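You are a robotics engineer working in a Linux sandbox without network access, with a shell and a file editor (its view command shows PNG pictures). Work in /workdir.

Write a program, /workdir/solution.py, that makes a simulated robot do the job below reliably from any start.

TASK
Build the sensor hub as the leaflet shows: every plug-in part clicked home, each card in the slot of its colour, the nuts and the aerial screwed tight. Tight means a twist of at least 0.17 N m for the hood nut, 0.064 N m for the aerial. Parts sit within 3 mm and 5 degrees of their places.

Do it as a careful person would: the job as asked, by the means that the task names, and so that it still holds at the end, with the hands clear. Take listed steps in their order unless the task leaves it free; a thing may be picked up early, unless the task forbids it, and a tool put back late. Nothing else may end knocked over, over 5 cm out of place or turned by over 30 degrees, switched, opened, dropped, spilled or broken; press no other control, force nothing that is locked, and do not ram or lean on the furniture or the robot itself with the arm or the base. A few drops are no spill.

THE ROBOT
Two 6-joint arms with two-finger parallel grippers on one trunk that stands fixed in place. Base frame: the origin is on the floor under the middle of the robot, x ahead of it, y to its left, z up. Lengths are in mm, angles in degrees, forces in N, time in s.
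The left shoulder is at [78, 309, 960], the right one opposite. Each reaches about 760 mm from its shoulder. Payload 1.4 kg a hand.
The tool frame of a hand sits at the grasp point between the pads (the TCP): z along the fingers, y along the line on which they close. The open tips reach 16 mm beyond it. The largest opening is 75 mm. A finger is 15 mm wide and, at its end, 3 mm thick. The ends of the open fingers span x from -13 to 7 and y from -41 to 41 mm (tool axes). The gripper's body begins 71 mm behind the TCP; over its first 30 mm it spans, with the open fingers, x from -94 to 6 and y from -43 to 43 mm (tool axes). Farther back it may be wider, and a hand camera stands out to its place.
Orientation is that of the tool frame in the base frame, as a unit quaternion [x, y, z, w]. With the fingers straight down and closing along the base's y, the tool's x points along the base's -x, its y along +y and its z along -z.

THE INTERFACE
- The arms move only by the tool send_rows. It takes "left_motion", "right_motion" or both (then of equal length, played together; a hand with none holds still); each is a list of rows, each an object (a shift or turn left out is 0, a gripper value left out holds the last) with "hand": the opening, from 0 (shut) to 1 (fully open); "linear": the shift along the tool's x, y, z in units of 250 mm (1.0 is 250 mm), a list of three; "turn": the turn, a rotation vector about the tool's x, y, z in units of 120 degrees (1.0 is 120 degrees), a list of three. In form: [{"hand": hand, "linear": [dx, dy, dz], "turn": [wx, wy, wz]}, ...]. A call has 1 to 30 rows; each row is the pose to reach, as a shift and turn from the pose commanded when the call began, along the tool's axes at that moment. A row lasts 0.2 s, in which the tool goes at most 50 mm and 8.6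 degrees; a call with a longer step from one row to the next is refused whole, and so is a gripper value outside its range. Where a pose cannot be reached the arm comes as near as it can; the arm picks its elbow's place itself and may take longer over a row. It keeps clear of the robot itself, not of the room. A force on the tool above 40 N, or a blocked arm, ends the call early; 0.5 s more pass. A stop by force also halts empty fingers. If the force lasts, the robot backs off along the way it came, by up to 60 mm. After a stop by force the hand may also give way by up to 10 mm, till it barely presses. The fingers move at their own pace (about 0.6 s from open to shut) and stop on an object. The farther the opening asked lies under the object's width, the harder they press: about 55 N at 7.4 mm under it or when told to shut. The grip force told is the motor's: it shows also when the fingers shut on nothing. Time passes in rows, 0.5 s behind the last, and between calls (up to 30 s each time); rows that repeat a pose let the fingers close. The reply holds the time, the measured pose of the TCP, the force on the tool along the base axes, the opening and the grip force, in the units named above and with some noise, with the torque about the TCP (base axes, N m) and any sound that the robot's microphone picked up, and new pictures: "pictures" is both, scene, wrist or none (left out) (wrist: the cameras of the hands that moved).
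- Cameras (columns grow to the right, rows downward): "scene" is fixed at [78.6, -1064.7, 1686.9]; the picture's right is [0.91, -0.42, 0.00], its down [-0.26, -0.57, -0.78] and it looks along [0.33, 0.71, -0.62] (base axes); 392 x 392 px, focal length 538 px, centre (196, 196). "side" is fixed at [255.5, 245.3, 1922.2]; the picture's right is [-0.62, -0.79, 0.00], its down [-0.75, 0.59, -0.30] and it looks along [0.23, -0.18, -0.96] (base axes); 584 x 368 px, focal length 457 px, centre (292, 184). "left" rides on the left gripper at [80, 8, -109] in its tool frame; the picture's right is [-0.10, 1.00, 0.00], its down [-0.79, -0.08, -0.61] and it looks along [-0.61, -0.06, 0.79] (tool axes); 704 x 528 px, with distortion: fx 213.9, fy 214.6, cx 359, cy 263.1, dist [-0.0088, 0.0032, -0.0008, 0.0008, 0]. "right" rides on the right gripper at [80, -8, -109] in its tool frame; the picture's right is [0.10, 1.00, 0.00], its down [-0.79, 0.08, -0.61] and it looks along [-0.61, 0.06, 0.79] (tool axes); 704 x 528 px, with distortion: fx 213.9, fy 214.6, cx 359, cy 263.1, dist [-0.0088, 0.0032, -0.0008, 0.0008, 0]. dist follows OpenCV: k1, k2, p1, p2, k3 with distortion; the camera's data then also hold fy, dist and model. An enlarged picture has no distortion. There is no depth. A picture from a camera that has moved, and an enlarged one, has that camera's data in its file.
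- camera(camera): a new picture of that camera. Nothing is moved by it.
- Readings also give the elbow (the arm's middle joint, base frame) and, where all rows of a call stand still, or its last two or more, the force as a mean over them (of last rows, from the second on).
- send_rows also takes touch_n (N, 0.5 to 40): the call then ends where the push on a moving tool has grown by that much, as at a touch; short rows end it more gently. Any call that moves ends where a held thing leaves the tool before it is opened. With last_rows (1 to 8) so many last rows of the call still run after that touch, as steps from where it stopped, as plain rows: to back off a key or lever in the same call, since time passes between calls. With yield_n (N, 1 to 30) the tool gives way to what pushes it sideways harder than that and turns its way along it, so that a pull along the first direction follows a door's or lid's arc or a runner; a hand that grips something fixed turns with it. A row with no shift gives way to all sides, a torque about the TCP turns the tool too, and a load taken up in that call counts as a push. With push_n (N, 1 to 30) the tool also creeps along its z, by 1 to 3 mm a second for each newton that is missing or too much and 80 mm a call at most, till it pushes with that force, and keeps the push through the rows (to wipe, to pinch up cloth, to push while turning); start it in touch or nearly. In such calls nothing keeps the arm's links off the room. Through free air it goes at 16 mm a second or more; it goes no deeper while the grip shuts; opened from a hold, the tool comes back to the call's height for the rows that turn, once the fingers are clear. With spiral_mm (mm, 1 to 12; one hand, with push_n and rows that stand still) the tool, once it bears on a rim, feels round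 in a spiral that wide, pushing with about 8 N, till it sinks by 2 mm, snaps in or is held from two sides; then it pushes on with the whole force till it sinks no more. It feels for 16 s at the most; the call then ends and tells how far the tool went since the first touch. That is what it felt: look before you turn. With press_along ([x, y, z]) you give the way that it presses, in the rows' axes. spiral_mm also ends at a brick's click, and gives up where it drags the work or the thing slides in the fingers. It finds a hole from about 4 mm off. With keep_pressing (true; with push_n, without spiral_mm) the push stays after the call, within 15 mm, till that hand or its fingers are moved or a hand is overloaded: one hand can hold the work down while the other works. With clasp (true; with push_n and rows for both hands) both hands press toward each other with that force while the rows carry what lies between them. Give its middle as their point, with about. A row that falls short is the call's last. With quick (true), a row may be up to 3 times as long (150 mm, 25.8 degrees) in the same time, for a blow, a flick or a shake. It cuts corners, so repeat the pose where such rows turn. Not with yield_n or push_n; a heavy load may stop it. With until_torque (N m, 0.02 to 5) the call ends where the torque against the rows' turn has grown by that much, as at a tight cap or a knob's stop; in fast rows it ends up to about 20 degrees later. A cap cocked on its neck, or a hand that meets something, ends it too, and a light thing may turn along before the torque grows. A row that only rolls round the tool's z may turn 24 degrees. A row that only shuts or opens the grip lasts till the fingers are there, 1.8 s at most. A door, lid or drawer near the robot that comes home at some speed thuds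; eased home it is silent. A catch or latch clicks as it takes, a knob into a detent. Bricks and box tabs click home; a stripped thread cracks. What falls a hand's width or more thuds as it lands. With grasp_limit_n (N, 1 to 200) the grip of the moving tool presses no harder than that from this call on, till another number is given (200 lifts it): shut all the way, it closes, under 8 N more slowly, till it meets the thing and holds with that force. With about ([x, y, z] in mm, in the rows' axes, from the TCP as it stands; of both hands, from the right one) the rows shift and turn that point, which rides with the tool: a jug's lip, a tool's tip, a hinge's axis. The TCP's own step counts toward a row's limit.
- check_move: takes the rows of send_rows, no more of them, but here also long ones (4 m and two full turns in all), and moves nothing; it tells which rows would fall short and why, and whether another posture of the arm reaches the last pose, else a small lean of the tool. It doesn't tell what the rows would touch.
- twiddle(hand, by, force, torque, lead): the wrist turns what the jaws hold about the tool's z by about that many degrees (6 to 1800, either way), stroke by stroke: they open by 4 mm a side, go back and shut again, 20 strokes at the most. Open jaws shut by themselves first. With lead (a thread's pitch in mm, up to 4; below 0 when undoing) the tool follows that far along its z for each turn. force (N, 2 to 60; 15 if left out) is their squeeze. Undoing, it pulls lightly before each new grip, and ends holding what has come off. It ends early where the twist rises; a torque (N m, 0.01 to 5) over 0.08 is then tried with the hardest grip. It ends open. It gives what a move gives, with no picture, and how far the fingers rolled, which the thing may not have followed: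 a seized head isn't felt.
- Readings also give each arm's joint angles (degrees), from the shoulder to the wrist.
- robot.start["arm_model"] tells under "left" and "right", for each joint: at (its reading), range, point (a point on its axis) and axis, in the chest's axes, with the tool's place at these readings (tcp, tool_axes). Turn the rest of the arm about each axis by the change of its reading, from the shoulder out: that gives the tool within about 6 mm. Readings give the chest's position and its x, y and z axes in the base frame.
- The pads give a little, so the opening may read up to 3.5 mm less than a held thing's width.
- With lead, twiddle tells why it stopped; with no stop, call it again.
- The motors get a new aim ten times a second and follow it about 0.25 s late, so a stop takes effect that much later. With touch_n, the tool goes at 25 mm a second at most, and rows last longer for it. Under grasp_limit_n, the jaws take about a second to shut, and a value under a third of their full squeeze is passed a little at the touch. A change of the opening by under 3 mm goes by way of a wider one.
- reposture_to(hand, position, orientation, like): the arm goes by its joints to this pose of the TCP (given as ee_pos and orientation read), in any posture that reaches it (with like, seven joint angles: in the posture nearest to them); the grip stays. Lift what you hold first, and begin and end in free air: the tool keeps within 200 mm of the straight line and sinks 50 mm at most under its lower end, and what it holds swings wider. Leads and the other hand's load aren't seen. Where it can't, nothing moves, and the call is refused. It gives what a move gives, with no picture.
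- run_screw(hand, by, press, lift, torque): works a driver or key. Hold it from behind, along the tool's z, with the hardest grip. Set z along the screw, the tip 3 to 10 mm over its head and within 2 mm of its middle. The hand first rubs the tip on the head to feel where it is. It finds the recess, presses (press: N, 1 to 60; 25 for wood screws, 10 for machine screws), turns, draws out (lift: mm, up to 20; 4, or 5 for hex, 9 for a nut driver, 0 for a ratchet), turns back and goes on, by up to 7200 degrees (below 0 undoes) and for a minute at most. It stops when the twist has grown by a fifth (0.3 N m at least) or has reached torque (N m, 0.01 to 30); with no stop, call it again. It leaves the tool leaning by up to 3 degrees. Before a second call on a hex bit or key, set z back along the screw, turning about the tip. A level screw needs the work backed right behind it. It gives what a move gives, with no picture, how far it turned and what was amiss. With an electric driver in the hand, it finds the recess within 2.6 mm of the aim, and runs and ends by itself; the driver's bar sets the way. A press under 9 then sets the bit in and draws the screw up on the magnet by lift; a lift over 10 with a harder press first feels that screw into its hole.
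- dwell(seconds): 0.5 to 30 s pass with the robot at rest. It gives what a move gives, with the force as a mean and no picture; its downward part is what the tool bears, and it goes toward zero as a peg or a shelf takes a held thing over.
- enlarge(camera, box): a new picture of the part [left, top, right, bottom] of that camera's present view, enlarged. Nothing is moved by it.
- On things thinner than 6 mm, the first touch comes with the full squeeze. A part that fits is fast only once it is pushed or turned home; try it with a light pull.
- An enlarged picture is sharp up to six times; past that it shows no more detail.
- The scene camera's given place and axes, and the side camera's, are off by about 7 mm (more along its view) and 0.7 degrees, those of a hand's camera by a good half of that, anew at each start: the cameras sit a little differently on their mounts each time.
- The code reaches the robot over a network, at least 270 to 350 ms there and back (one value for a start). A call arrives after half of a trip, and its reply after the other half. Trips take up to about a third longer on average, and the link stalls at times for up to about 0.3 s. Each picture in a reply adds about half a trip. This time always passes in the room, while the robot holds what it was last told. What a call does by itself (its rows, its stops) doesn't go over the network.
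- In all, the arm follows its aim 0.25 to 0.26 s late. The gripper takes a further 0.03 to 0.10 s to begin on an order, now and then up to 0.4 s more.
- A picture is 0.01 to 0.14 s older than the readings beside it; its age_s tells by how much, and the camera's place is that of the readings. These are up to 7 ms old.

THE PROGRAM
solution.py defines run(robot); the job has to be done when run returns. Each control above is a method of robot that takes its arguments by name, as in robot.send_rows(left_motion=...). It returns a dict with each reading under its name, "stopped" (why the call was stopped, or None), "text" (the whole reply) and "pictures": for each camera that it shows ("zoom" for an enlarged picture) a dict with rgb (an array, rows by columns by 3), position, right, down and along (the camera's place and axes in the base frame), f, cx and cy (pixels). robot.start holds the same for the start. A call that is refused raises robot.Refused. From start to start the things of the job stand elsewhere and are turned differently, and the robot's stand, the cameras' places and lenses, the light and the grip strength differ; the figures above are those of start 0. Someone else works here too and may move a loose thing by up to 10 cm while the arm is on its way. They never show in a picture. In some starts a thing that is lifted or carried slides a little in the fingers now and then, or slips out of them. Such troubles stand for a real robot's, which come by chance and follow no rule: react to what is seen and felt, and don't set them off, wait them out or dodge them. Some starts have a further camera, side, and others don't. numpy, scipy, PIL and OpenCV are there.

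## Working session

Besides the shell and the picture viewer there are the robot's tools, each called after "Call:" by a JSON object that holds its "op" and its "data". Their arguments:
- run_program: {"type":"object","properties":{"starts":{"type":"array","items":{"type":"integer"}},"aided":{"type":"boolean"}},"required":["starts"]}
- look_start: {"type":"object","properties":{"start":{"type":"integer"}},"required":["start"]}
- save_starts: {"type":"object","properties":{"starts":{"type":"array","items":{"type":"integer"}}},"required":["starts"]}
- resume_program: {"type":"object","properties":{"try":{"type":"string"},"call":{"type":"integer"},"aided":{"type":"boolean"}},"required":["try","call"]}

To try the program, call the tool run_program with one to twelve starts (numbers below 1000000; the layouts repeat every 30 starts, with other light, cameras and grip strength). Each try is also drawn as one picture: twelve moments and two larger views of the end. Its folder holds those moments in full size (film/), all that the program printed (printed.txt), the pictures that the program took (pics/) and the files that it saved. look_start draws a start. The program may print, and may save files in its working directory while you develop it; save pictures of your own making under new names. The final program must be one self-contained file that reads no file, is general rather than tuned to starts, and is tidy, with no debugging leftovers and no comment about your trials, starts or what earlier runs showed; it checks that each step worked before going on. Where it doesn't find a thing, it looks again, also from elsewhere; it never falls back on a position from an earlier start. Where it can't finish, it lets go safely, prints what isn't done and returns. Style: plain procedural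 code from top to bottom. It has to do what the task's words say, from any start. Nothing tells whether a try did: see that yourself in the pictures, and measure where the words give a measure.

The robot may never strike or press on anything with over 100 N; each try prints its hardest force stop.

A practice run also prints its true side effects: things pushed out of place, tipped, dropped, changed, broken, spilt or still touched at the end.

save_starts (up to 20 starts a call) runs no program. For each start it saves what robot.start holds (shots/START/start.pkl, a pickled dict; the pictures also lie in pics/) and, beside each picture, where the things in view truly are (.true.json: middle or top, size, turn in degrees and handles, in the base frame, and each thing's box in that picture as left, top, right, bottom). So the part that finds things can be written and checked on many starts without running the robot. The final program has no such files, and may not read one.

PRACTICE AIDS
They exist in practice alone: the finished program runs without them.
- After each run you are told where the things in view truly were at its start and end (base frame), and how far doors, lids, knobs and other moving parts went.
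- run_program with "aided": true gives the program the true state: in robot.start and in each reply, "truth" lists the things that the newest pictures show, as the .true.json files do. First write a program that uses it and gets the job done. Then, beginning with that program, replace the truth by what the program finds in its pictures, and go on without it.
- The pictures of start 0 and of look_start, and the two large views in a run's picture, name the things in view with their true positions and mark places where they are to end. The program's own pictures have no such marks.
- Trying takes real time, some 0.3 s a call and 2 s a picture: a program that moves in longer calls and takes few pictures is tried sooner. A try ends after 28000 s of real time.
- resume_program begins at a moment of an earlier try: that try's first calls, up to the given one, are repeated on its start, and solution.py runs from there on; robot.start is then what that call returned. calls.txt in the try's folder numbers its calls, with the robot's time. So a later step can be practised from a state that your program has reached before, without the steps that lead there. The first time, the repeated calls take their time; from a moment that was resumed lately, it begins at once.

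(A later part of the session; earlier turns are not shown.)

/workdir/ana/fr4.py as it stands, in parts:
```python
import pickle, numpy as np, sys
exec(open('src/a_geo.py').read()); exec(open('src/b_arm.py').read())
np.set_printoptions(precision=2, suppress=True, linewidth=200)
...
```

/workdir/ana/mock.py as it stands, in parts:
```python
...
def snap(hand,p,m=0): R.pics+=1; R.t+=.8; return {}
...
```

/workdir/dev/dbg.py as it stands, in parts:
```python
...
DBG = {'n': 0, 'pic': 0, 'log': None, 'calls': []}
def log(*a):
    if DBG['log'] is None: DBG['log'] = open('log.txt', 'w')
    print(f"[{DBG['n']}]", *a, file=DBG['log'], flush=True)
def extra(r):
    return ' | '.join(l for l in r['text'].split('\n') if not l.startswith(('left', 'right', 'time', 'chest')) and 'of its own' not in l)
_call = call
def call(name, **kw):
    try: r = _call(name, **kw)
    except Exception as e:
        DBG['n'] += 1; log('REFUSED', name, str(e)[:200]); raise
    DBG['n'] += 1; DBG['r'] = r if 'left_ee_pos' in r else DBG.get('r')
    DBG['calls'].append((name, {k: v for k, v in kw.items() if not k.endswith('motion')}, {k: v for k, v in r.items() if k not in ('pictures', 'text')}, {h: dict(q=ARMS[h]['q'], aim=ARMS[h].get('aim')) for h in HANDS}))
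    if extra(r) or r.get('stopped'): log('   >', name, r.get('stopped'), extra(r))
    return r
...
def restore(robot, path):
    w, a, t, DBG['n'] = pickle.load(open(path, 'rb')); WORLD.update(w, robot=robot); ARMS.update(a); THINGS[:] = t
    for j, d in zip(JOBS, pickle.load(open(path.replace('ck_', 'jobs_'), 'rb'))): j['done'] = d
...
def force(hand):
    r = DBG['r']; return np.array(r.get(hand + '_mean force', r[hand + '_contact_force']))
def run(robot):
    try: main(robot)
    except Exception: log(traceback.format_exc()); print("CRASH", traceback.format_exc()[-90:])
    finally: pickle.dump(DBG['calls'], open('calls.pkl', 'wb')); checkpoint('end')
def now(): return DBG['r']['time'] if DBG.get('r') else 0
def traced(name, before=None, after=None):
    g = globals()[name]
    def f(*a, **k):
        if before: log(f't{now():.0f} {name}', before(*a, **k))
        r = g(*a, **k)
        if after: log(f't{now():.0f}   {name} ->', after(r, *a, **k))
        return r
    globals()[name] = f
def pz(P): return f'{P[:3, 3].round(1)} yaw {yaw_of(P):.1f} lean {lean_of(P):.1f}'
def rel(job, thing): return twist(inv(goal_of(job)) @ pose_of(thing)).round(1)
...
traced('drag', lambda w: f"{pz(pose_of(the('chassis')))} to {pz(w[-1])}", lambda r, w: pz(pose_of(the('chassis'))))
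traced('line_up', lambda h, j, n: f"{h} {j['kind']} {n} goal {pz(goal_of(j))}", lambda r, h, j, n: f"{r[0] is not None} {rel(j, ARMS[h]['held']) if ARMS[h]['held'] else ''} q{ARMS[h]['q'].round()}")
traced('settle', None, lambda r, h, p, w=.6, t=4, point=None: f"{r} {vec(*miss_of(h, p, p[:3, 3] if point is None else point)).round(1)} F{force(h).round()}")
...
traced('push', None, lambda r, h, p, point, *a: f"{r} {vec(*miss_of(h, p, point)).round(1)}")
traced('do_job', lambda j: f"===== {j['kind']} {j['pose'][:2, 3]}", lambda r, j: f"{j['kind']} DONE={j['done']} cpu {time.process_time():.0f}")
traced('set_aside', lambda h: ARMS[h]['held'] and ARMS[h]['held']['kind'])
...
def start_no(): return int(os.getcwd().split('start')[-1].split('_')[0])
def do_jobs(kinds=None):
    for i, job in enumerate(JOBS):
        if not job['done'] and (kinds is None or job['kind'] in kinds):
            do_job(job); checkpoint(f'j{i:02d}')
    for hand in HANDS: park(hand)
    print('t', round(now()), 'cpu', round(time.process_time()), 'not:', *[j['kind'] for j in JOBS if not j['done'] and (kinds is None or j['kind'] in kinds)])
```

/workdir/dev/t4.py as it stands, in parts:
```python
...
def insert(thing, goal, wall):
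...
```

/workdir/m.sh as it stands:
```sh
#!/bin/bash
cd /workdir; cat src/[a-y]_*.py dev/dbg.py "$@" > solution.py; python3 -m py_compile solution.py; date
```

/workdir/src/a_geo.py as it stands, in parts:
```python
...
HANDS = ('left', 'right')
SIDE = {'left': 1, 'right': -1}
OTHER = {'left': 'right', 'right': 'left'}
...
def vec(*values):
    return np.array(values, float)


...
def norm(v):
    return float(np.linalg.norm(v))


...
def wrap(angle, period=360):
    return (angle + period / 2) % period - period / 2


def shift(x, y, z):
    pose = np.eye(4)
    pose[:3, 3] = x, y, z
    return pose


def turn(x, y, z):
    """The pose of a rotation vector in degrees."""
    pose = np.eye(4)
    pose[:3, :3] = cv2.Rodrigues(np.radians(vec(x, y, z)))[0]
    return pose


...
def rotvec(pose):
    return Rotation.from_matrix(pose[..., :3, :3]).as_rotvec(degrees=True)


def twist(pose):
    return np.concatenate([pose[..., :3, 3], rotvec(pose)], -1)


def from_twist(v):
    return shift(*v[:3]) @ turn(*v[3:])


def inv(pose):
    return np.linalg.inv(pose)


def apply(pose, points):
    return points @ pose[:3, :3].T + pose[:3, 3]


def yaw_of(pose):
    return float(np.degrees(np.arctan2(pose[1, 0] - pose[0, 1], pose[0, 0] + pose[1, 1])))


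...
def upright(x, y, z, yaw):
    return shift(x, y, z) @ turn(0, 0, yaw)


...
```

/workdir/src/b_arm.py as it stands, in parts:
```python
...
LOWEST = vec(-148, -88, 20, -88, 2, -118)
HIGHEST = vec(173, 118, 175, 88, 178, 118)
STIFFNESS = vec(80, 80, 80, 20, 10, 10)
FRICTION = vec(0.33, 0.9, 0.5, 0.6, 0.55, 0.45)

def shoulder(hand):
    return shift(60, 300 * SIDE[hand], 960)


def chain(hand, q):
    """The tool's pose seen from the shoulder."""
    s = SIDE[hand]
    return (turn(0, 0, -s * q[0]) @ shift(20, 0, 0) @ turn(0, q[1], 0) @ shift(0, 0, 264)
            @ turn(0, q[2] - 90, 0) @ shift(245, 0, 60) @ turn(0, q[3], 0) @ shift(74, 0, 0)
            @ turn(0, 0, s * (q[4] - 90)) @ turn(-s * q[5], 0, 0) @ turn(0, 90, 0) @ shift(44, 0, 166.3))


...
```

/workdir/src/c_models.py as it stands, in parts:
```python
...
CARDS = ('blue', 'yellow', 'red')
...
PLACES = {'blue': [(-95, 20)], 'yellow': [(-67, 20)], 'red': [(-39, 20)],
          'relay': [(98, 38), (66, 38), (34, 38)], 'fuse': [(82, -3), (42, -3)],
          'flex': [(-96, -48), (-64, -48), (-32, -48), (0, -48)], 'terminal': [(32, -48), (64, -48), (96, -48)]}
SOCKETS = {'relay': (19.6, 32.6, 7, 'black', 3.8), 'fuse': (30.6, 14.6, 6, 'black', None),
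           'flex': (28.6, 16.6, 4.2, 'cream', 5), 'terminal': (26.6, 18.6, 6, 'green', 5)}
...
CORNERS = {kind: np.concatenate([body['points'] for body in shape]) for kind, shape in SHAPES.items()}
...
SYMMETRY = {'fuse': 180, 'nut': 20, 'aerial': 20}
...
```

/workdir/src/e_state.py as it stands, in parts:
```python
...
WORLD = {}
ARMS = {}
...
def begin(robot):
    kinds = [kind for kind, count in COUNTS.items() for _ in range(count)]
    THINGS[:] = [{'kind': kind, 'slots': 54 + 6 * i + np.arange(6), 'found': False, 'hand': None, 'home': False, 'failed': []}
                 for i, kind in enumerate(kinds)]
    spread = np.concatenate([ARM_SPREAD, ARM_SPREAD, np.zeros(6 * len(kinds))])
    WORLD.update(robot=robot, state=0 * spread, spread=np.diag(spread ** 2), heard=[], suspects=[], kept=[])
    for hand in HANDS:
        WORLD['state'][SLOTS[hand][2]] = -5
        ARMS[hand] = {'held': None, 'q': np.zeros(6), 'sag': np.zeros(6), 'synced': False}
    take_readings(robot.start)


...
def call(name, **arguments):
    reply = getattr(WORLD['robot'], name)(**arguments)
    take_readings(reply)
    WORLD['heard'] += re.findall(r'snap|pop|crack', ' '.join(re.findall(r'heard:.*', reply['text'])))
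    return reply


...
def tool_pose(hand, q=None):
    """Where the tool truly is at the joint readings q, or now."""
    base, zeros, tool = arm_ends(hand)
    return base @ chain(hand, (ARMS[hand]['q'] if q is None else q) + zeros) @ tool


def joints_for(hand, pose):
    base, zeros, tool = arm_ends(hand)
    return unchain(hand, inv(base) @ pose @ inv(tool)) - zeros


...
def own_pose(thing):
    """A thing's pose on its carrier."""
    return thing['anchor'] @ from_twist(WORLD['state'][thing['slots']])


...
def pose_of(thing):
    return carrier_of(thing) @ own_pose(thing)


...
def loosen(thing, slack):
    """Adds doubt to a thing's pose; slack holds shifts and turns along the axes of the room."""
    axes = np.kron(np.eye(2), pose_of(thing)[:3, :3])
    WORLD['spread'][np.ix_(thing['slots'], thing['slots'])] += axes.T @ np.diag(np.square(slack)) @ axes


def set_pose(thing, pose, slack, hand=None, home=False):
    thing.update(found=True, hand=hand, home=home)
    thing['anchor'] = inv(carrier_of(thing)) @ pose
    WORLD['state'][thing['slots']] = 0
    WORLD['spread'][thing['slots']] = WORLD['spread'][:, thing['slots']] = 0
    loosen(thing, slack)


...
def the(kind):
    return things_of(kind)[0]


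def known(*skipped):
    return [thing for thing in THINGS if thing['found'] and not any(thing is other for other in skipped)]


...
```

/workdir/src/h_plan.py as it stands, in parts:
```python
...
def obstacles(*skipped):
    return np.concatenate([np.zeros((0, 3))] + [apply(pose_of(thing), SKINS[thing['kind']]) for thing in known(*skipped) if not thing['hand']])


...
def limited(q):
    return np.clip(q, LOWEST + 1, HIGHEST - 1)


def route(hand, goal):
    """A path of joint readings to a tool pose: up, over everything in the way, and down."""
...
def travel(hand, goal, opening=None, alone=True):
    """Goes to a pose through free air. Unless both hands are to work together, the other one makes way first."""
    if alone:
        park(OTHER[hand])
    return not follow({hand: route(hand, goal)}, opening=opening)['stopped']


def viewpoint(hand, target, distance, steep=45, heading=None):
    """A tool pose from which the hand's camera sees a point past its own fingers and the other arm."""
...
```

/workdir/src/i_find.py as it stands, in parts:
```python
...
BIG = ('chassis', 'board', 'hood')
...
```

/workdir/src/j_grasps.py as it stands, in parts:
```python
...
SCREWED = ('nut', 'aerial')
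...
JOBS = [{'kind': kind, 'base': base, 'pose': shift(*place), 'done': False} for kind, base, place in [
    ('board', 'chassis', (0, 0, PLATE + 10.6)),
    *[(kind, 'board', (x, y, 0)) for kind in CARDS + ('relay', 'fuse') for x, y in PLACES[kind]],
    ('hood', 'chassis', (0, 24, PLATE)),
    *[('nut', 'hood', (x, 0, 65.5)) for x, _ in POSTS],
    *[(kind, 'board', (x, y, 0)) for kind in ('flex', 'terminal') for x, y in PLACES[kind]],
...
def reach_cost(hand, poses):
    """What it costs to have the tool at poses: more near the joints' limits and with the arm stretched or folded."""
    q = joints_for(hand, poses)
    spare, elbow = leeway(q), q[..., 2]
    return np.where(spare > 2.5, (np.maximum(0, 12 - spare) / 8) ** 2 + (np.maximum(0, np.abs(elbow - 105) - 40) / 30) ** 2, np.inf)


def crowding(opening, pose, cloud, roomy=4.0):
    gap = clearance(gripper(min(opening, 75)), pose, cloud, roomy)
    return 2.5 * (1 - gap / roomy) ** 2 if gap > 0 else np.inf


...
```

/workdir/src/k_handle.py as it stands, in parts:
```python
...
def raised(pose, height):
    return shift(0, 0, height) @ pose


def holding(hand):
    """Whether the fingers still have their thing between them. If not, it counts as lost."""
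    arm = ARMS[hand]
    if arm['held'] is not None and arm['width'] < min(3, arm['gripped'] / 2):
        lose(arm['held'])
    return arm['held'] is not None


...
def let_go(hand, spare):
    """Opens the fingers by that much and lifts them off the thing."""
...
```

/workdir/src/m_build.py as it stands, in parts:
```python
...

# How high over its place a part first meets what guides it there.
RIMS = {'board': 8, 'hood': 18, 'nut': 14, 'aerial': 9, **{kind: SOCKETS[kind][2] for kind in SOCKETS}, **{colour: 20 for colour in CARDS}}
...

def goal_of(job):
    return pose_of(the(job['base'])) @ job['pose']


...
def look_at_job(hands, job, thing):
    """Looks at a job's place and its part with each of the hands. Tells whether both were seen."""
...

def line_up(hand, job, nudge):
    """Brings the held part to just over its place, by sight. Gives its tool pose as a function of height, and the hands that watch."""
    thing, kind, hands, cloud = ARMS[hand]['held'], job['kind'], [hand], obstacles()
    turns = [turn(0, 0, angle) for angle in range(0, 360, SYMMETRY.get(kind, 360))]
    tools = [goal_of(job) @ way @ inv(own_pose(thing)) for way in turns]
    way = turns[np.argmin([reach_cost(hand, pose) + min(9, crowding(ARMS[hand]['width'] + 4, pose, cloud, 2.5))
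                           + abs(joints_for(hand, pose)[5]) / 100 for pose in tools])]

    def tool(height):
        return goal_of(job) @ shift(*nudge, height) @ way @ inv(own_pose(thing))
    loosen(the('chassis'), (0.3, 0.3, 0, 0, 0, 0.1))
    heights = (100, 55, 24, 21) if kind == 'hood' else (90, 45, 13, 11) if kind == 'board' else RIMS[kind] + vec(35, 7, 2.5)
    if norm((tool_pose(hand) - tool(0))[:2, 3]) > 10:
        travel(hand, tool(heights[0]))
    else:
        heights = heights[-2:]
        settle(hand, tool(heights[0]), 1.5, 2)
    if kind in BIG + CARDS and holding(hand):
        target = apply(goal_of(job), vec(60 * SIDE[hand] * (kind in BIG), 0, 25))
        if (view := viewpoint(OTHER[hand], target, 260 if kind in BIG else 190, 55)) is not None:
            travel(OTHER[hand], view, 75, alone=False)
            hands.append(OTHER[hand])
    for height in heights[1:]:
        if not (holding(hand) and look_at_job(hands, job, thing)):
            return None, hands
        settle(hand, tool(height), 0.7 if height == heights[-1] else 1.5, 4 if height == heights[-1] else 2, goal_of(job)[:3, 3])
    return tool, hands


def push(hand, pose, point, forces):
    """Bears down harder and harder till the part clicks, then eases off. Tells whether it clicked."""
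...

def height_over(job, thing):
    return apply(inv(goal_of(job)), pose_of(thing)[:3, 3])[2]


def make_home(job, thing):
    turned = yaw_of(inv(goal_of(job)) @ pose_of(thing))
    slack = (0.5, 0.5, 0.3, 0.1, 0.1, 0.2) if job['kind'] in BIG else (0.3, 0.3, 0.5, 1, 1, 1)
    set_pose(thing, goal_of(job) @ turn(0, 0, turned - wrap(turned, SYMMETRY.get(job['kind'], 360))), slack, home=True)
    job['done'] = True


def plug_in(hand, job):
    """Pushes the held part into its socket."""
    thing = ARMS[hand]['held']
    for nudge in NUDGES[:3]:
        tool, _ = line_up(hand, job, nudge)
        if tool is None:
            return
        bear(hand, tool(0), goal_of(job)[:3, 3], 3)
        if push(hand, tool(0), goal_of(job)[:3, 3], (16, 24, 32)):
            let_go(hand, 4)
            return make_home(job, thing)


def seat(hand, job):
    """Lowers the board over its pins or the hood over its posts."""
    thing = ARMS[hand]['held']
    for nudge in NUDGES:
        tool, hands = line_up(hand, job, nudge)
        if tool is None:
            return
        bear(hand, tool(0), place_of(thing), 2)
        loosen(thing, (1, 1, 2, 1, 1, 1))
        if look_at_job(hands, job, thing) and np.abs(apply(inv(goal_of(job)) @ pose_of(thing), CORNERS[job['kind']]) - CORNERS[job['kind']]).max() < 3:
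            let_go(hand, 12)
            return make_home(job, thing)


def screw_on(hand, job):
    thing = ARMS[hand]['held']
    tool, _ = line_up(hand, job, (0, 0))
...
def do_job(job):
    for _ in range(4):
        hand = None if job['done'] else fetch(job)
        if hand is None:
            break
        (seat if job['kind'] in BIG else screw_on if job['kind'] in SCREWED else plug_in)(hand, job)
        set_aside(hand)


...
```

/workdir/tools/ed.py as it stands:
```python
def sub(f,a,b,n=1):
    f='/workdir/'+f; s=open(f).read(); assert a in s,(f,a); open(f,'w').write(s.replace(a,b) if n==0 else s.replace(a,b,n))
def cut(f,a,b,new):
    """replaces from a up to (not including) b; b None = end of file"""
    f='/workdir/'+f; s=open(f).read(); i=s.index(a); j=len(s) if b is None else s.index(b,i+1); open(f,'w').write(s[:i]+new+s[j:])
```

```bash
cd /workdir; cat tools/ed.py; cp -r src /tmp/src_020; cat > src/f_move.py <<'E'


# ---------------------------------------------------------------- moving the arms

# How unevenly each joint slips, in degrees, and all the sets of joints that a small move could use.
JERK = vec(0.09, 0.15, 0.28, 0.26, 0.11, 0.11)
JOINT_SETS = np.array(list(itertools.product((0, 1), repeat=6))[1:])
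SHOULDER = np.eye(6)[1]


def sync(hand):
    """Gives the arm an absolute command, so that the command that later rows start from is known."""
    arm = ARMS[hand]
    arm['aim'] = np.clip(arm['q'] + arm['sag'], LOWEST + 1, HIGHEST - 1)
    pose = shoulder(hand) @ chain(hand, arm['aim'])
    try:
        call('reposture_to', hand=hand, position=pose[:3, 3].tolist(), like=np.insert(arm['aim'], 2, 0).tolist(),
             orientation=Rotation.from_matrix(pose[:3, :3]).as_quat().tolist())
        arm['synced'] = True
    except WORLD['robot'].Refused:
        arm['synced'] = False


def aim_of(hand):
    if not ARMS[hand]['synced']:
        sync(hand)
    return ARMS[hand]['aim']


def paced(hand, aims, pace):
    """Joint commands, one a row, that pass through the aims at no more than pace (mm a row)."""
    rows = []
    for a, b in zip(aims, aims[1:]):
        poses = np.array([chain(hand, q) for q in np.linspace(a, b, 7)])
        steps = twist(inv(poses[:-1]) @ poses[1:])
        length = 6 * max(np.linalg.norm(steps[:, :3], axis=1).max(), 5.5 * np.linalg.norm(steps[:, 3:], axis=1).max())
        rows += list(np.linspace(a, b, int(length / pace) + 2)[1:])
    return rows


def play(rows, opening=None, **options):
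    """Runs each hand's command through its list of joint aims, one a row. Tells whether nothing stopped it."""
    pace = 130 if options.get('quick') else 46
    rows = {hand: paced(hand, [aim_of(hand), *np.clip(aims, LOWEST - 1, HIGHEST + 1)], pace) for hand, aims in rows.items()}
    count = max(map(len, rows.values()))
    for begun in range(0, count, 30):
        motions = {}
        for hand, aims in rows.items():
            part = [aims[min(i, len(aims) - 1)] for i in range(begun, min(count, begun + 30))]
            steps = twist(inv(chain(hand, ARMS[hand]['aim'])) @ np.array([chain(hand, q) for q in part]))
            motions[hand + '_motion'] = [{'linear': (s[:3] / 250).tolist(), 'turn': (s[3:] / 120).tolist()} for s in steps]
            if opening is not None:
                motions[hand + '_motion'][0]['hand'] = float(np.clip(opening / 75, 0, 1))
            ARMS[hand]['aim'] = part[-1]
        reply = call('send_rows', **motions, **options)
        if reply['stopped'] or 'out of reach' in reply['text']:
            for hand in rows:
                ARMS[hand].update(aim=ARMS[hand]['q'], synced=False)
            return False
    return True


def leading(hand, path, pace):
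    """Joint commands for a path of joint readings. They first take up each joint's friction, and then lead it by that."""
    arm = ARMS[hand]
    aim_of(hand)
    steps = np.diff([arm['q'], *path], axis=0)
    arm['way'] = np.sign(steps[-1]) * (np.abs(steps[-1]) > 0.02)
    leads = arm['sag'] + arm['friction'] * np.sign(steps) * (np.abs(steps) > 0.02)
    return [arm['q'] + leads[0]] + paced(hand, [arm['q'] + leads[0], *(path + leads)], pace)


def follow(hand, path, pace=42, **options):
    """Takes a hand along a path of joint readings in free air, and learns how far its joints sag and stick there."""
    aims, arm = leading(hand, path, pace), ARMS[hand]
    before = arm['q']
    if not play({hand: aims}, **options):
        return False
    lag = arm['aim'] - arm['q'] - arm['sag']
    if np.abs(lag).max() > 5:
        arm['synced'] = False
        return False
    excess = lag - np.where(arm['way'], arm['way'] * arm['friction'], np.clip(lag, -arm['friction'], arm['friction']))
    excess += 0.15 * arm['way'] * (np.abs(arm['q'] - before) < 0.03)
    arm['sag'] = np.clip(arm['sag'] + excess - 0.6 * np.clip(excess, -0.5, 0.5), -3.5, 3.5)
    arm['friction'] = np.clip(arm['friction'] + 0.12 * arm['way'] * np.clip(excess, -0.4, 0.4), 0.1, 1.3)
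    return True


def line(hand, *poses, step=25):
    """Joint readings along straight lines from the tool's present pose through the poses."""
    path, here = [], tool_pose(hand)
    for pose in poses:
        change = twist(inv(here) @ pose)
        count = int(max(norm(change[:3]), 4 * norm(change[3:])) / step) + 1
        path += [joints_for(hand, here @ from_twist(change * (i + 1) / count)) for i in range(count)]
        here = pose
    return path


def slide(hand, *poses, pace=25, **options):
    return follow(hand, line(hand, *poses), pace, **options)


def levers(hand, point):
    """How a point that rides with the tool shifts and turns for a degree of each joint."""
    q, local = ARMS[hand]['q'], inv(tool_pose(hand)) @ shift(*point)
    return np.array([twist(shift(*-point) @ tool_pose(hand, q + 0.01 * e) @ local) for e in np.eye(6)]) * 100


def yielding(hand, point):
    """How far the command has to lead the joints for each newton and newton metre that the tool exerts at a point."""
    return np.degrees(levers(hand, point) * np.repeat((0.18 / np.pi, 1), 3) / STIFFNESS[:, None])


def miss_of(hand, pose, point):
    """How far off the pose the tool is: sideways at the point, in height, and in angle."""
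    error = tool_pose(hand) @ inv(pose)
    off = apply(error, point) - point
    return norm(off[:2]), off[2], norm(rotvec(error))


def settle(hand, pose, within, tries, point=None, above=0.0, size=30):
    """Brings the tool close to a pose nearby, or to that far above it on the shoulder's arc, by as few joints as will do.

    The miss is reckoned at a point of a thing of that size, and counts less along the arc."""
    for _ in range(tries):
        rates = levers(hand, pose[:3, 3] if point is None else point)
        change = joints_for(hand, pose) - ARMS[hand]['q'] + SHOULDER * above / rates[1, 2]
        rates[:, :2] -= np.outer(rates[:, 2], np.clip(rates[1, :2] / rates[1, 2], -1, 1))
        rates *= 1, 1, 0.4, 0.3 + size / 250, 0.3 + size / 250, size / 57
        if norm(change @ rates) < within:
            break
        if norm(change @ rates) > 10:
            slide(hand, tool_pose(hand, ARMS[hand]['q'] + change), pace=15)
            continue
        steps = np.array([change @ rates @ np.linalg.pinv(rates * used[:, None]) for used in JOINT_SETS])
        misses = (((steps - change) @ rates) ** 2).sum(1) + JOINT_SETS @ (JERK ** 2 * (rates ** 2).sum(1))
        follow(hand, [ARMS[hand]['q'] + steps[np.argmin(misses)]], 6)


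def bear(hand, pose, point, force, arc=0.0):
    """Goes down to a pose and bears on whatever holds the tool back with up to that force.

    It goes the first bit of the way by the shoulder alone, whose arc is truer than a line of all joints."""
    q, rates = ARMS[hand]['q'], levers(hand, point)
    aims = leading(hand, [q - SHOULDER * arc / rates[1, 2]] * (arc > 0) + [joints_for(hand, pose)], 4)
    return play({hand: aims + paced(hand, [aims[-1], aims[-1] - force * yielding(hand, point)[:, 2]], 5)})


def grip(hand, opening, **options):
    return call('send_rows', **{hand + '_motion': [{'hand': float(np.clip(opening / 75, 0, 1))}]}, **options)
E
python3 - <<'E'
exec(open('tools/ed.py').read())
sub('src/e_state.py', "'sag': np.zeros(6), 'synced': False}", "'sag': np.zeros(6), 'friction': FRICTION, 'synced': False}")
sub('src/a_geo.py', "FRICTION = vec(0.33, 0.9, 0.5, 0.6, 0.55, 0.45)", "FRICTION = vec(0.2, 0.8, 0.45, 0.55, 0.35, 0.3)")
E
grep -n "follow(\|play(\|wiggle(\|straining(\|bear(\|settle(\|slide(" src/[g-m]*.py | cut -c1-200; cat src/i_find.py | sed -n 150,340p
```

```text
def sub(f,a,b,n=1):
    f='/workdir/'+f; s=open(f).read(); assert a in s,(f,a); open(f,'w').write(s.replace(a,b) if n==0 else s.replace(a,b,n))
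def cut(f,a,b,new):
    """replaces from a up to (not including) b; b None = end of file"""
    f='/workdir/'+f; s=open(f).read(); i=s.index(a); j=len(s) if b is None else s.index(b,i+1); open(f,'w').write(s[:i]+new+s[j:])
src/h_plan.py:90:    return not follow({hand: route(hand, goal)}, opening=opening)['stopped']
src/k_handle.py:48:    slide(hand, raised(tool_pose(hand), 45))
src/k_handle.py:63:    settle(hand, tool(20), 2, 2)
src/k_handle.py:66:    settle(hand, tool(0), 1.2, 3)
src/k_handle.py:68:        bear(hand, tool(0), tool(0)[:3, 3], 1, 3)
src/k_handle.py:72:    slide(hand, raised(tool_pose(hand), 40))
src/k_handle.py:88:        settle(hand, tool(8), 3, 1)
src/k_handle.py:89:        bear(hand, tool(-2), spot[:3, 3], 1.5, 5, 1)
src/k_handle.py:137:        settle(taker, tool(back), 2 if back else 1, 3)
src/k_handle.py:140:        slide(taker, tool_pose(taker) @ shift(0, 0, -60))
src/k_handle.py:144:    slide(giver, tool_pose(giver) @ shift(0, 0, -70))
src/l_drag.py:82:        settle(hand, pose_of(chassis) @ holds[hand], 2.5, 2)
src/l_drag.py:94:            if follow({hand: [limited(joints_for(hand, pose @ lead @ holds[hand])) for pose in part] for hand in HANDS}, 10)['stopped']:
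src/l_drag.py:99:        play({hand: paced(hand, [aim_of(hand), ARMS[hand]['q']], 10) for hand in HANDS})
src/l_drag.py:102:    follow({hand: line(hand, raised(tool_pose(hand), 75)) for hand in HANDS}, 25)
src/m_build.py:50:        settle(hand, tool(heights[0]), 1.5, 2)
src/m_build.py:59:        settle(hand, tool(height), 0.7 if height == heights[-1] else 1.5, 4 if height == heights[-1] else 2, goal_of(job)[:3, 3])
src/m_build.py:67:        aim = base + straining(hand, point, vec(0, 0, -force))
src/m_build.py:68:        if play({hand: paced(hand, [aim_of(hand), aim], 7) + [aim]})['stopped'] or 'snap' in WORLD['heard'][count:]:
src/m_build.py:70:    play({hand: paced(hand, [aim_of(hand), base + straining(hand, point, vec(0, 0, -3))], 18)})
src/m_build.py:92:        bear(hand, tool(0), goal_of(job)[:3, 3], 3)
src/m_build.py:105:        bear(hand, tool(0), place_of(thing), 2)
src/m_build.py:117:    bear(hand, tool(RIMS[job['kind']] - 5), goal_of(job)[:3, 3], 2)
    doubt = np.sqrt(np.diag(rates @ WORLD['spread'] @ rates.T))
    slack = np.hypot(looseness(kind), vec(0, 0, 3 + doubt[:3].max(), *[1.5 + doubt[3:].max()] * 2, 0))
    for pose in poses:
        axes, guess = np.kron(np.eye(2), pose[:3, :3]), inv(camera) @ pose
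        search = (20 if kind in BIG else 8) * picture['f'] / guess[2, 3]
        seen, share, _, _ = fit(picture, SHAPES[kind], guess, axes.T @ np.diag(slack ** 2) @ axes, others, search)
        fits.append((support(picture, SHAPES[kind], seen, others) * (share > 0.6), seen, pose))
    return max(fits, key=first)


def recognise(picture, thing, poses):
    """Adopts the best of the fits from these poses, if it is a good one. A plug or nut is tried standing first."""
    kind = thing['kind']
    standing = [pose for pose in poses if lean_of(pose) < 1 or kind in CARDS]
    score, seen, rest = best_match(picture, thing, standing)
    if score < 12 and len(standing) < len(poses) and 'bench' in WORLD:
        lying = best_match(picture, thing, [pose for pose in poses if lean_of(pose) >= 1])
        score, seen, rest = lying if lying[0] > 1.5 * max(score, 10) else (score, seen, rest)
    if score < 8:
        return False
    if thing['found']:
        return register(picture, thing, 0.6, 40, seen)
    pose = camera_pose(picture['hand'], picture['q']) @ seen
    middle = apply(pose, MIDDLES[kind])
    if kind not in CARDS + ('board',):
        pose = upright(*middle, yaw_of(pose @ inv(rest))) @ shift(*-apply(rest, MIDDLES[kind])) @ rest
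    level = middle[2] + TABLE + RAISED.get(kind, 0) - apply(pose, CORNERS[kind])[:, 2].min()
    pose = shift(*on_level(picture, pixels_of(picture, middle), level) - middle) @ pose
    if any(norm(apply(pose, MIDDLES[kind]) - place_of(other)) < 20 for other in things_of(kind) if other['found']):
        return False
    set_pose(thing, pose, looseness(kind) * (3, 3, 1, 1, 1, 1))
    thing['found'] = register(picture, thing, 0.6, 30, seen)
    return thing['found']


def corners_of(thing):
    return apply(pose_of(thing), CORNERS[thing['kind']])


def big_poses(picture, colours, kind):
    if kind == 'chassis':
        return standoff_poses(picture, colours)
    hulls = sorted(blobs(colours, MAIN[kind]), key=cv2.contourArea)[-2:]
    return slot_poses(picture, colours) * (kind == 'board') + [pose for hull in hulls for pose in silhouette_poses(picture, kind, hull)[:4]]


def shows_bare(picture, colours, thing):
    """Whether a picture shows nothing but bare table where a thing should be."""
    pixels = pixels_of(picture, place_of(thing) + 7 * np.array(list(itertools.product((-1, 0, 1), repeat=3))))
    _, saturation, brightness = sample(colours, pixels[None])[0].T
    return (in_frame(picture, pixels) & (saturation < 0.08) & (np.abs(brightness - 1) < 0.25)).all()


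def discover(hand):
    """Looks over what the hand's camera sees, and takes a closer look at whatever may be a missing thing."""
    picture = enlarged(hand, WIDE)
    colours = hues(picture)
    for thing in sorted(things_of(*BIG), key=lambda thing: not thing['found']):
        if not thing['found'] or (in_frame(picture, pixels_of(picture, corners_of(thing))).mean() > 0.7
                                  and not register(picture, thing, 0.65, 30) and not thing['hand']):
            recognise(picture, thing, big_poses(picture, colours, thing['kind']))
    if the('chassis')['found']:
        WORLD.setdefault('back', place_of(the('chassis'))[0] + 240)
    for thing in known():
        if thing['kind'] not in BIG and not thing['home'] and not thing['hand'] and shows_bare(picture, colours, thing):
            lose(thing)
    for kind in [kind for kind in MAIN if kind not in BIG]:
        for hull in blobs(colours, MAIN[kind]):
            missing = [thing for thing in things_of(kind) if not thing['found']]
            place = on_level(picture, centroid(hull), TABLE + (6 if kind in CARDS + ('flex',) else MIDDLES[kind][2]))
            if (missing and place[0] < WORLD.get('back', 750) and in_frame(picture, hull).all() and stands_free(colours, hull)
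                    and all(norm((place_of(other) - place)[:2]) > 14 for other in known() if other['kind'] not in BIG)
                    and np.isinf(cast(picture, scenery(picture), centroid(hull)[None])[0][0])
                    and (poses := silhouette_poses(picture, kind, hull))
                    and not recognise(snap(hand, apply(poses[0], CORNERS[kind]), 15), missing[0], poses)):
                WORLD['suspects'].append((kind, place))
    return picture


def confirm(hand, thing):
    """Takes a close look at a loose thing, to see that it is still there and which way round. Else it counts as lost."""
    picture, pose, middle = snap(hand, corners_of(thing), 18), pose_of(thing), shift(*MIDDLES[thing['kind']])
    score, seen, _ = best_match(picture, thing, [pose])
    if thing['kind'] not in SYMMETRY:
        rival, turned, other = best_match(picture, thing, [pose @ middle @ turn(0, 0, 180) @ inv(middle)])
        if rival > max(1.05 * score + 2, 8):
            set_pose(thing, other, looseness(thing['kind']))
            score, seen = rival, turned
    if score > 5 and not register(picture, thing, 0.55, 25, seen):
        loosen(thing, looseness(thing['kind']))
        score *= register(picture, thing, 0.55, 40, seen)
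    if score <= 5:
        lose(thing)
    return thing['found']


def lose(thing):
    WORLD['suspects'].append((thing['kind'], place_of(thing)))
    if thing['hand']:
        ARMS[thing['hand']].update(held=None, sag=np.zeros(6))
    thing.update(found=False, hand=None, home=False)


def survey(done, views=SURVEY):
    """Looks over the bench from one place after another, until done() holds. Gives the pictures."""
    pictures = []
    for hand, side in SIDE.items():
        for number, (x, y, z, yaw, tilt) in enumerate(views):
            if ARMS[hand]['held'] is None and not done():
                travel(hand, shift(x, side * y, z) @ pointing(side * yaw, tilt), 25 if number == 2 else 75)
                if number in (1, 2):
                    find_fingers(hand)
                pictures.append(discover(hand))
    return pictures


def look_round(kinds, done):
    """Looks from two sides at the places where things of these kinds were last seen or may have been glimpsed."""
    suspects, visited = [place for kind, place in WORLD['suspects'][::-1] if kind in kinds], []
    WORLD['suspects'] = [suspect for suspect in WORLD['suspects'] if suspect[0] not in kinds]
    for place in suspects:
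        if len(visited) < 4 and all(norm((place - other)[:2]) > 60 for other in visited):
            visited.append(place)
            hand = 'left' if place[1] > 0 else 'right'
            outward = np.degrees(np.arctan2(*(place - shoulder(hand)[:3, 3])[1::-1]))
            for aside in (-35, 35):
                pose = None if done() or ARMS[hand]['held'] else viewpoint(hand, vec(*place[:2], TABLE), 290, 25, outward + aside)
                if pose is not None:
                    travel(hand, pose, 75)
                    discover(hand)


def search(kind):
    """Looks for a loose thing of a kind, from more and more places. Tells whether one is known then."""
    def done():
        return any(thing['found'] and not thing['home'] for thing in things_of(kind))
    for views in ([], SURVEY, SECOND_SURVEY):
        survey(done, views)
        look_round([kind], done)
    return done()


# ---------------------------------------------------------------- room on the bench

def cells_of(points):
    cells = np.rint((points[..., :2] - GRID[0, 0, :2]) / 4).astype(int)
    return np.clip(cells[..., 0], 0, GRID.shape[0] - 1), np.clip(cells[..., 1], 0, GRID.shape[1] - 1)


def footprints(outlines):
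    """The cells of the grid that lie under any of some sets of points."""
    mask = np.zeros(GRID.shape[:2], np.uint8)
    for points in outlines:
        cv2.fillConvexPoly(mask, cv2.convexHull(np.stack(cells_of(points)[::-1], 1).astype(np.int32)), 1)
    return mask > 0


def distance_from(mask):
    return 4 * cv2.distanceTransform((~mask).astype(np.uint8), cv2.DIST_L2, 5)


def map_table(pictures):
    """Finds the cells of the grid where the bench would be bare, were all parts taken away."""
    bare, busy = np.zeros((2,) + GRID.shape[:2])
    for picture in pictures:
        colours, pixels = hues(picture), pixels_of(picture, GRID)
        light = cv2.GaussianBlur(np.log(colours[..., 2] + 0.05), (0, 0), 0.8)
        edges = cv2.morphologyEx(light, cv2.MORPH_GRADIENT, np.ones((3, 3), np.uint8))
        odd = cv2.dilate(((edges > 0.09) | (colours[..., 1] > 0.15) | (colours[..., 2] < 0.5)).astype(np.uint8), np.ones((3, 3), np.uint8))
        hidden = np.zeros(odd.shape, np.uint8)
        for shape, pose in scenery(picture):
            for body in shape:
                corners = apply(pose, body['points'])
                if corners[:, 2].min() > 5:
                    cv2.fillConvexPoly(hidden, cv2.convexHull(project(picture, corners).astype(np.int32)), 1)
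        seen = in_frame(picture, pixels) & (sample(cv2.dilate(hidden, np.ones((19, 19), np.uint8)), pixels) == 0)
        bare += seen & (sample(odd, pixels) == 0)
        busy += seen & (sample(odd, pixels) > 0)
    parts = distance_from(footprints(corners_of(thing) for thing in known() if thing['kind'] not in RAISED))
    hub = distance_from(footprints(corners_of(thing) for thing in known() if thing['kind'] in ('chassis', 'hood')))
    free = (bare > 1.5 * busy) | ((parts < 35) & (busy == 0)) | (hub < 10)
    _, labels, sizes, _ = cv2.connectedComponentsWithStats((~free).astype(np.uint8))
    free |= (sizes[labels, cv2.CC_STAT_AREA] < 70) & (parts < 45)
    for thing in known():
        if thing['kind'] in RAISED:
            free &= distance_from(footprints([corners_of(thing)])) > (12 if thing['kind'] == 'board' else 28)
    labels = cv2.connectedComponents((distance_from(~free) > 6).astype(np.uint8), connectivity=4)[1]
    WORLD['bench'] = distance_from(labels == np.bincount(labels[(hub < 100) & (labels > 0)]).argmax()) < 6Traceback (most recent call last):
  File "<stdin>", line 3, in <module>
  File "<string>", line 2, in sub
AssertionError: ('/workdir/src/a_geo.py', 'FRICTION = vec(0.33, 0.9, 0.5, 0.6, 0.55, 0.45)')
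```

```bash
cd /workdir; python3 - <<'E'
exec(open('tools/ed.py').read())
sub('src/b_arm.py', "FRICTION = vec(0.33, 0.9, 0.5, 0.6, 0.55, 0.45)", "FRICTION = vec(0.2, 0.8, 0.45, 0.55, 0.35, 0.3)")
sub('src/h_plan.py', """    return not follow({hand: route(hand, goal)}, opening=opening)['stopped']""",
"""    return any(follow(hand, route(hand, goal), opening=opening) for _ in range(2))""")
sub('src/k_handle.py', "        bear(hand, tool(0), tool(0)[:3, 3], 1, 3)", "        bear(hand, tool(-1), tool(0)[:3, 3], 0.5)")
sub('src/k_handle.py', """        settle(hand, tool(8), 3, 1)
        bear(hand, tool(-2), spot[:3, 3], 1.5, 5, 1)""", """        settle(hand, tool(8), 3, 1)
        bear(hand, tool(-2), spot[:3, 3], 0.5)""")
sub('src/l_drag.py', """            if follow({hand: [limited(joints_for(hand, pose @ lead @ holds[hand])) for pose in part] for hand in HANDS}, 10)['stopped']:""",
"""            if not play({hand: paced(hand, [aim_of(hand)] + [limited(joints_for(hand, pose @ lead @ holds[hand])) + ARMS[hand]['sag']
                                                             for pose in part], 10) for hand in HANDS}):""")
sub('src/l_drag.py', """    follow({hand: line(hand, raised(tool_pose(hand), 75)) for hand in HANDS}, 25)""",
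"""    play({hand: leading(hand, line(hand, raised(tool_pose(hand), 75)), 25) for hand in HANDS})""")
cut('src/m_build.py', "# How high over its place", "def goal_of", '''# How high over its place a part first meets what guides it there, and below which height it is past that.
RIMS = {'board': (6.5, 2.5), 'hood': (14, 5), 'nut': (14, 11), 'aerial': (8.5, 6.7),
        **{kind: (SOCKETS[kind][2], SOCKETS[kind][2] + 2) for kind in SOCKETS}, **{colour: (20, 11) for colour in CARDS}}
NUDGES = [(0, 0), (0, 0), (0, 0), (1.2, 0), (-1.2, 0), (0, 1.2), (0, -1.2)]
# For what is screwed on: the grip under which the fingers slip when it is tight, and the twist to reach.
TIGHT = {'nut': (16, 0.3), 'aerial': (12, 0.15)}


''')
cut('src/m_build.py', "def line_up", "def do_job", '''def height_over(job, thing):
    return apply(inv(goal_of(job)), pose_of(thing)[:3, 3])[2]


def turning_range(hand, job):
    """The longest run of headings, clockwise, through which the hand can turn the held part on its thread."""
    thing, angles = ARMS[hand]['held'], np.arange(360, -360, -5)
    tools = np.array([goal_of(job) @ upright(0, 0, 2, angle) @ inv(own_pose(thing)) for angle in angles])
    runs = np.split(angles, np.flatnonzero(np.maximum(reach_cost(hand, tools), reach_cost(hand, raised(tools, 15))) > 2.5))
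    return max((run[1:] for run in runs), key=len)


def way_round(hand, job):
    """Which way round the held part is to go on: a nut at the start of a stroke, a fuse as suits the hand."""
    if job['kind'] in SCREWED:
        return turn(0, 0, next(iter(turning_range(hand, job)), 0))
    turns, cloud = [turn(0, 0, angle) for angle in range(0, 360, SYMMETRY.get(job['kind'], 360))], obstacles()
    tools = [goal_of(job) @ way @ inv(own_pose(ARMS[hand]['held'])) for way in turns]
    return turns[np.argmin([reach_cost(hand, pose) + min(9, crowding(ARMS[hand]['width'] + 4, pose, cloud, 2.5)) for pose in tools])]


def line_up(hand, job, tool):
    """Brings the held part to a little over its place, by sight. Gives the hands that watch, or none if it was not seen."""
    kind, hands = job['kind'], [hand]
    heights = (100, 55, 22) if kind == 'hood' else (90, 45, 14) if kind == 'board' else RIMS[kind][0] + vec(35, 8)
    loosen(the('chassis'), (0.3, 0.3, 0, 0, 0, 0.1))
    travel(hand, tool(heights[0]))
    if kind in BIG + CARDS and holding(hand):
        target = apply(goal_of(job), vec(60 * SIDE[hand] * (kind in BIG), 0, 25))
        if (view := viewpoint(OTHER[hand], target, 260 if kind in BIG else 190, 55)) is not None:
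            travel(OTHER[hand], view, 75, alone=False)
            hands.append(OTHER[hand])
    for height in heights[1:]:
        if not (holding(hand) and look_at_job(hands, job, ARMS[hand]['held'])):
            return []
        settle(hand, tool(height), 2, 2, goal_of(job)[:3, 3])
    return hands


def feel_round(hand, point, toward, size):
    """Rubs the held part on what holds it up, in a widening spiral that starts toward its place, so that it drops in."""
    aim, give, shares = aim_of(hand), yielding(hand, point), np.linspace(0, 1, 24)
    pushes = (1.2 + 1.6 * shares) * np.exp(1j * (np.arctan2(toward[1], toward[0]) + 5 * np.pi * shares))
    torques = np.abs(pushes) * size / 1200 * np.sin(8 * np.pi * shares)
    play({hand: [aim + give @ (push.real, push.imag, 0, 0, 0, torque) for push, torque in zip(pushes, torques)] + [aim] * 2})


def enter(hand, job, tool):
    """Lowers the held part into what guides it to its place. Tells whether it went in."""
    thing, point, (rim, past) = ARMS[hand]['held'], goal_of(job)[:3, 3], RIMS[job['kind']]
    size = 115 if job['kind'] in BIG else 30
    settle(hand, tool(rim), 0.8 if job['kind'] in SOCKETS else 0.55, 5, point + (0, 0, rim), 3, size)
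    bear(hand, tool(0 if job['kind'] not in SCREWED else past - 6), point, 2.5, 6)
    if height_over(job, thing) > past:
        feel_round(hand, point, point - pose_of(thing)[:3, 3], size)
    return height_over(job, thing) < past and norm((pose_of(thing)[:3, 3] - point)[:2]) < 3


def clicked(since):
    return WORLD['heard'][since:][-1:] == ['snap']


def push_home(hand, job, tool, since):
    """Bears down on a plug-in part, harder each time, till it has clicked."""
    rest, give = joints_for(hand, tool(0)) + ARMS[hand]['sag'], -yielding(hand, goal_of(job)[:3, 3])[:, 2]
    for force in (18, 24, 29):
        if not clicked(since):
            play({hand: [rest + give * part for part in [*np.linspace(4, force, 8), force, *np.linspace(force, 3, 5)]]})
    return clicked(since)


def twist_of(hand):
    """The torque that the wrist's roll joint exerts beyond its friction."""
    arm = ARMS[hand]
    return np.radians(abs(arm['aim'] - arm['q'] - arm['sag'])[5] - arm['friction'][5]) * STIFFNESS[5]


def screw_home(hand, job):
    """Turns a nut or the aerial down its thread stroke by stroke, with a grip that slips once it is tight."""
    thing, (squeeze, wanted), point = ARMS[hand]['held'], TIGHT[job['kind']], goal_of(job)[:3, 3]
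    angles, hold, width = turning_range(hand, job), inv(own_pose(thing)), ARMS[hand]['width']
    angles = np.linspace(angles[0], angles[-1], len(angles) // 4 + 2)

    def stroke(height):
        return [joints_for(hand, goal_of(job) @ upright(0, 0, height, angle) @ hold) for angle in angles]
    height, tight = height_over(job, thing), 0
    for _ in range(int(3600 / np.ptp(angles)) + 2):
        grip(hand, 0, grasp_limit_n=squeeze)
        if abs(ARMS[hand]['width'] - width) > 4:
            break
        aims = leading(hand, stroke(height), 130)
        play({hand: aims[:1] + list(aims[1:] - 1.5 * yielding(hand, point)[:, 2])}, quick=True)
        tight = (tight + 1) * (twist_of(hand) > wanted)
        if tight == 2:
            break
        height = 1.5
        grip(hand, width + 26)
        follow(hand, stroke(9)[::-1], 130, quick=True)
        settle(hand, tool_pose(hand, stroke(height)[0]), 1.5, 3)
    grip(hand, width + 10, grasp_limit_n=200)
    return tight == 2


def lies_home(hands, job, thing):
    """Looks whether a large part has come down in its place."""
    loosen(thing, (1, 1, 2, 1, 1, 1))
    corners = CORNERS[job['kind']]
    return look_at_job(hands, job, thing) and np.abs(apply(inv(goal_of(job)) @ pose_of(thing), corners) - corners).max() < 3


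def fit_in(hand, job):
    """Puts the held part in its place, and lets go of it once it is home."""
    thing, kind, way, nudge = ARMS[hand]['held'], job['kind'], way_round(hand, job), (0, 0)

    def tool(height):
        return goal_of(job) @ shift(*nudge, height) @ way @ inv(own_pose(thing))
    hands = line_up(hand, job, tool)
    for nudge in NUDGES:
        since = len(WORLD['heard'])
        if not (hands and holding(hand) and look_at_job(hands, job, thing)):
            return
        if enter(hand, job, tool):
            job['done'] = (lies_home(hands, job, thing) if kind in BIG else screw_home(hand, job) if kind in SCREWED
                           else push_home(hand, job, tool, since))
        if job['done'] or clicked(since):
            let_go(hand, 4 if kind in PLACES else 12)
            turned = yaw_of(inv(goal_of(job)) @ pose_of(thing))
            slack = (0.5, 0.5, 0.3, 0.1, 0.1, 0.2) if kind in BIG else (0.3, 0.3, 0.5, 1, 1, 1)
            set_pose(thing, goal_of(job) @ turn(0, 0, turned - wrap(turned, SYMMETRY.get(kind, 360))), slack, home=True)
            job['done'] = True
            return
        slide(hand, raised(tool_pose(hand), max(3, RIMS[kind][0] + 7 - height_over(job, thing))), pace=12)


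''')
sub('src/m_build.py', "        (seat if job['kind'] in BIG else screw_on if job['kind'] in SCREWED else plug_in)(hand, job)", "        fit_in(hand, job)")
s=open('dev/dbg.py').read()
i=s.index("traced('line_up'"); j=s.index("traced('do_job'")
s=s[:i]+'''traced('line_up', lambda h, j, t: f"{h} {j['kind']} goal {pz(goal_of(j))}", lambda r, h, j, t: f"{r} {rel(j, ARMS[h]['held']) if ARMS[h]['held'] else ''} q{ARMS[h]['q'].round()}")
traced('settle', None, lambda r, h, p, w, t, point=None, *a: f"{vec(*miss_of(h, p, p[:3, 3] if point is None else point)).round(1)} F{force(h).round()}")
traced('bear', None, lambda r, h, p, point, *a: f"{vec(*miss_of(h, p, point)).round(1)} F{force(h).round()}")
traced('feel_round', lambda h, p, t, s: f"from {-t.round(1)}")
traced('enter', None, lambda r, h, j, t: f"{j['kind']} {r} {rel(j, ARMS[h]['held'])}")
traced('push_home', None, lambda r, h, j, *a: f"{r} {rel(j, ARMS[h]['held'])}")
traced('lies_home', None, lambda r, h, j, t: f"{r} {rel(j, t)}")
traced('screw_home', lambda h, j: f"range {turning_range(h, j)[[0, -1]]}", lambda r, h, j: f"{r}")
traced('twist_of', None, lambda r, h: f"{r:.2f} lag {(ARMS[h]['aim'] - ARMS[h]['q'] - ARMS[h]['sag']).round(1)} F{force(h).round()} T{DBG['r'][h + '_wrist_torque']} z {tool_pose(h)[:3, 3].round(1)} w {ARMS[h]['width']} g {DBG['r'][h + '_grasp_force']}")
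'''+s[j:]
s=s.replace("""if not l.startswith(('left', 'right', 'time', 'chest')) and 'of its own' not in l)""", """if (not l.startswith(('left', 'right', 'time', 'chest')) or 'hand out' in l) and 'of its own' not in l)""")
s=s.replace("""def call(name, **kw):
    try: r""", """class TimeUp(BaseException): pass
def call(name, **kw):
    if now() > DBG.get('cap', 1e9): DBG['cap'] = 1e9; raise TimeUp()
    try: r""").replace("""    except Exception: log(traceback""", """    except TimeUp: log('TIME UP'); print('TIME UP; done:', *[j['kind'] for j in JOBS if j['done']])
    except Exception: log(traceback""")
s=s.replace("WORLD.update(w, robot=robot); ARMS.update(a);", "WORLD.update(w, robot=robot); ARMS.update({h: {'friction': FRICTION, **v} for h, v in a.items()});")
open('dev/dbg.py','w').write(s)
E
grep -n "CHECKPOINT" runs/020_start36/log.txt; sed -n 236,240p runs/020_start36/calls.txt | cut -c1-150
cat > dev/t8.py <<'E'
def main(robot):
    restore(robot, '/workdir/runs/020_start36/ck_screw238.pkl')
    hand = next(h for h in HANDS if ARMS[h]['held']); thing = ARMS[hand]['held']; job = next(j for j in JOBS if j['kind'] == 'nut' and not j['done'])
    call('dwell', seconds=0.5)
    point = goal_of(job)[:3, 3]
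    angles, hold, width = turning_range(hand, job), inv(own_pose(thing)), ARMS[hand]['width']
    here = yaw_of(inv(goal_of(job)) @ pose_of(thing)); here = angles[np.argmin(np.abs(wrap(angles - here)))]
    log('range', angles[[0, -1]], here, 'h', height_over(job, thing), 'q', ARMS[hand]['q'])
    angles = np.linspace(angles[0], angles[-1], len(angles) // 4 + 2)
    def stroke(height, angles=angles):
        return [joints_for(hand, goal_of(job) @ upright(0, 0, height, angle) @ hold) for angle in angles]
    def look():
        p = snap(OTHER[hand], point + (0, 0, 10), 35)
        r = call('camera', camera=OTHER[hand]) if 0 else None
    height, tight, some = height_over(job, thing), 0, angles[angles < here]
    forces = [12] * 18 + [8, 12, 16, 22, 30, 40, 200, 200]; i = 0
    while i < len(forces):
        grip(hand, 0, grasp_limit_n=forces[i])
        aims = leading(hand, stroke(height, some), 130); some = angles
        play({hand: aims[:1] + list(aims[1:] - 1.5 * yielding(hand, point)[:, 2])}, quick=True)
        log('stroke', i, forces[i]); t = twist_of(hand); tight += t > 0.15
        i = max(i + 1, 18 * (tight >= 2))
        if 'crack' in WORLD['heard']: break
        height = 1.5
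        grip(hand, width + 26)
        follow(hand, stroke(9)[::-1], 130, quick=True)
        look()
        settle(hand, tool_pose(hand, stroke(height)[0]), 1.5, 3)
    grip(hand, width + 10, grasp_limit_n=200)
    slide(hand, raised(tool_pose(hand), 50)); look()
E
./m.sh dev/t8.py
```

```text
66:[58] CHECKPOINT survey 58
152:[162] CHECKPOINT placed 162
222:[216] CHECKPOINT j09 216
246:[238] CHECKPOINT screw238 238
263:[264] CHECKPOINT j10 264
306:[310] CHECKPOINT screw310 310
323:[336] CHECKPOINT j11 336
347:[362] CHECKPOINT screw362 362
364:[388] CHECKPOINT j19 388
365:[390] CHECKPOINT end 390
236 565.1 s send_rows
237 565.4 s enlarge
238 565.9 s enlarge
239 567.5 s send_rows
240 567.9 s enlarge
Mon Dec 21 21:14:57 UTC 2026
```

Call:
{"op": "resume_program", "data": {"try": "020_start36", "call": 238, "aided": true}}

```text
start 36: the program ran to its end; ended at 829 s after 132 calls; force stops 0; side effects: none; picture: runs/022_start36/film.png
truly, at the start (base frame, mm): hub chassis middle [523.0, 88.0, 786.0], turned -93.0 degrees; main board middle [550.0, 439.0, 765.0], turned -93.0 degrees; hub hood middle [633.0, -198.0, 780.0], turned 174.0 degrees; blue sensor card middle [699.0, 368.0, 744.0], turned 137.0 degrees; yellow sensor card middle [358.0, 369.0, 759.0], turned 64.0 degrees; red sensor card middle [676.0, 250.0, 744.0], turned 87.0 degrees; relay middle [353.0, 135.0, 753.0], turned -79.0 degrees; relay middle [438.0, 300.0, 753.0], turned -146.0 degrees; relay middle [335.0, 361.0, 753.0], turned -117.0 degrees; fuse carrier middle [327.0, -26.0, 749.0], turned -11.0 degrees; fuse carrier middle [657.0, -60.0, 749.0], turned 148.0 degrees; flex connector middle [350.0, -314.0, 759.0], turned 6.0 degrees; flex connector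 middle [559.0, -418.0, 759.0], turned 49.0 degrees; flex connector middle [407.0, -110.0, 759.0], turned 133.0 degrees; flex connector middle [387.0, -58.0, 759.0], turned -124.0 degrees; terminal plug middle [346.0, 233.0, 749.0], turned -176.0 degrees
truly, at the end (base frame, mm): hub chassis middle [416.0, 37.0, 786.0], turned -101.0 degrees; main board middle [550.0, 439.0, 765.0], turned -93.0 degrees; hub hood middle [474.0, 28.0, 803.0], turned -101.0 degrees; blue sensor card middle [699.0, 368.0, 744.0], turned 137.0 degrees; yellow sensor card middle [358.0, 369.0, 759.0], turned 64.0 degrees; red sensor card middle [676.0, 250.0, 744.0], turned 87.0 degrees; relay middle [357.0, -167.0, 754.0], turned 105.0 degrees; relay middle [438.0, 300.0, 753.0], turned -146.0 degrees; relay middle [335.0, 361.0, 753.0], turned -117.0 degrees; fuse carrier middle [386.0, 279.0, 749.0], turned 104.0 degrees; fuse carrier middle [657.0, -60.0, 749.0], turned 148.0 degrees; flex connector middle [350.0, -314.0, 759.0], turned 6.0 degrees; flex connector middle [559.0, -418.0, 759.0], turned 49.0 degrees; flex connector middle [417.0, -342.0, 759.0], turned -90.0 degrees; flex connector middle [341.0, -247.0, 759.0], turned 104.0 degrees; terminal plug middle [346.0, 233.0, 749.0], turned -176.0 degrees
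```

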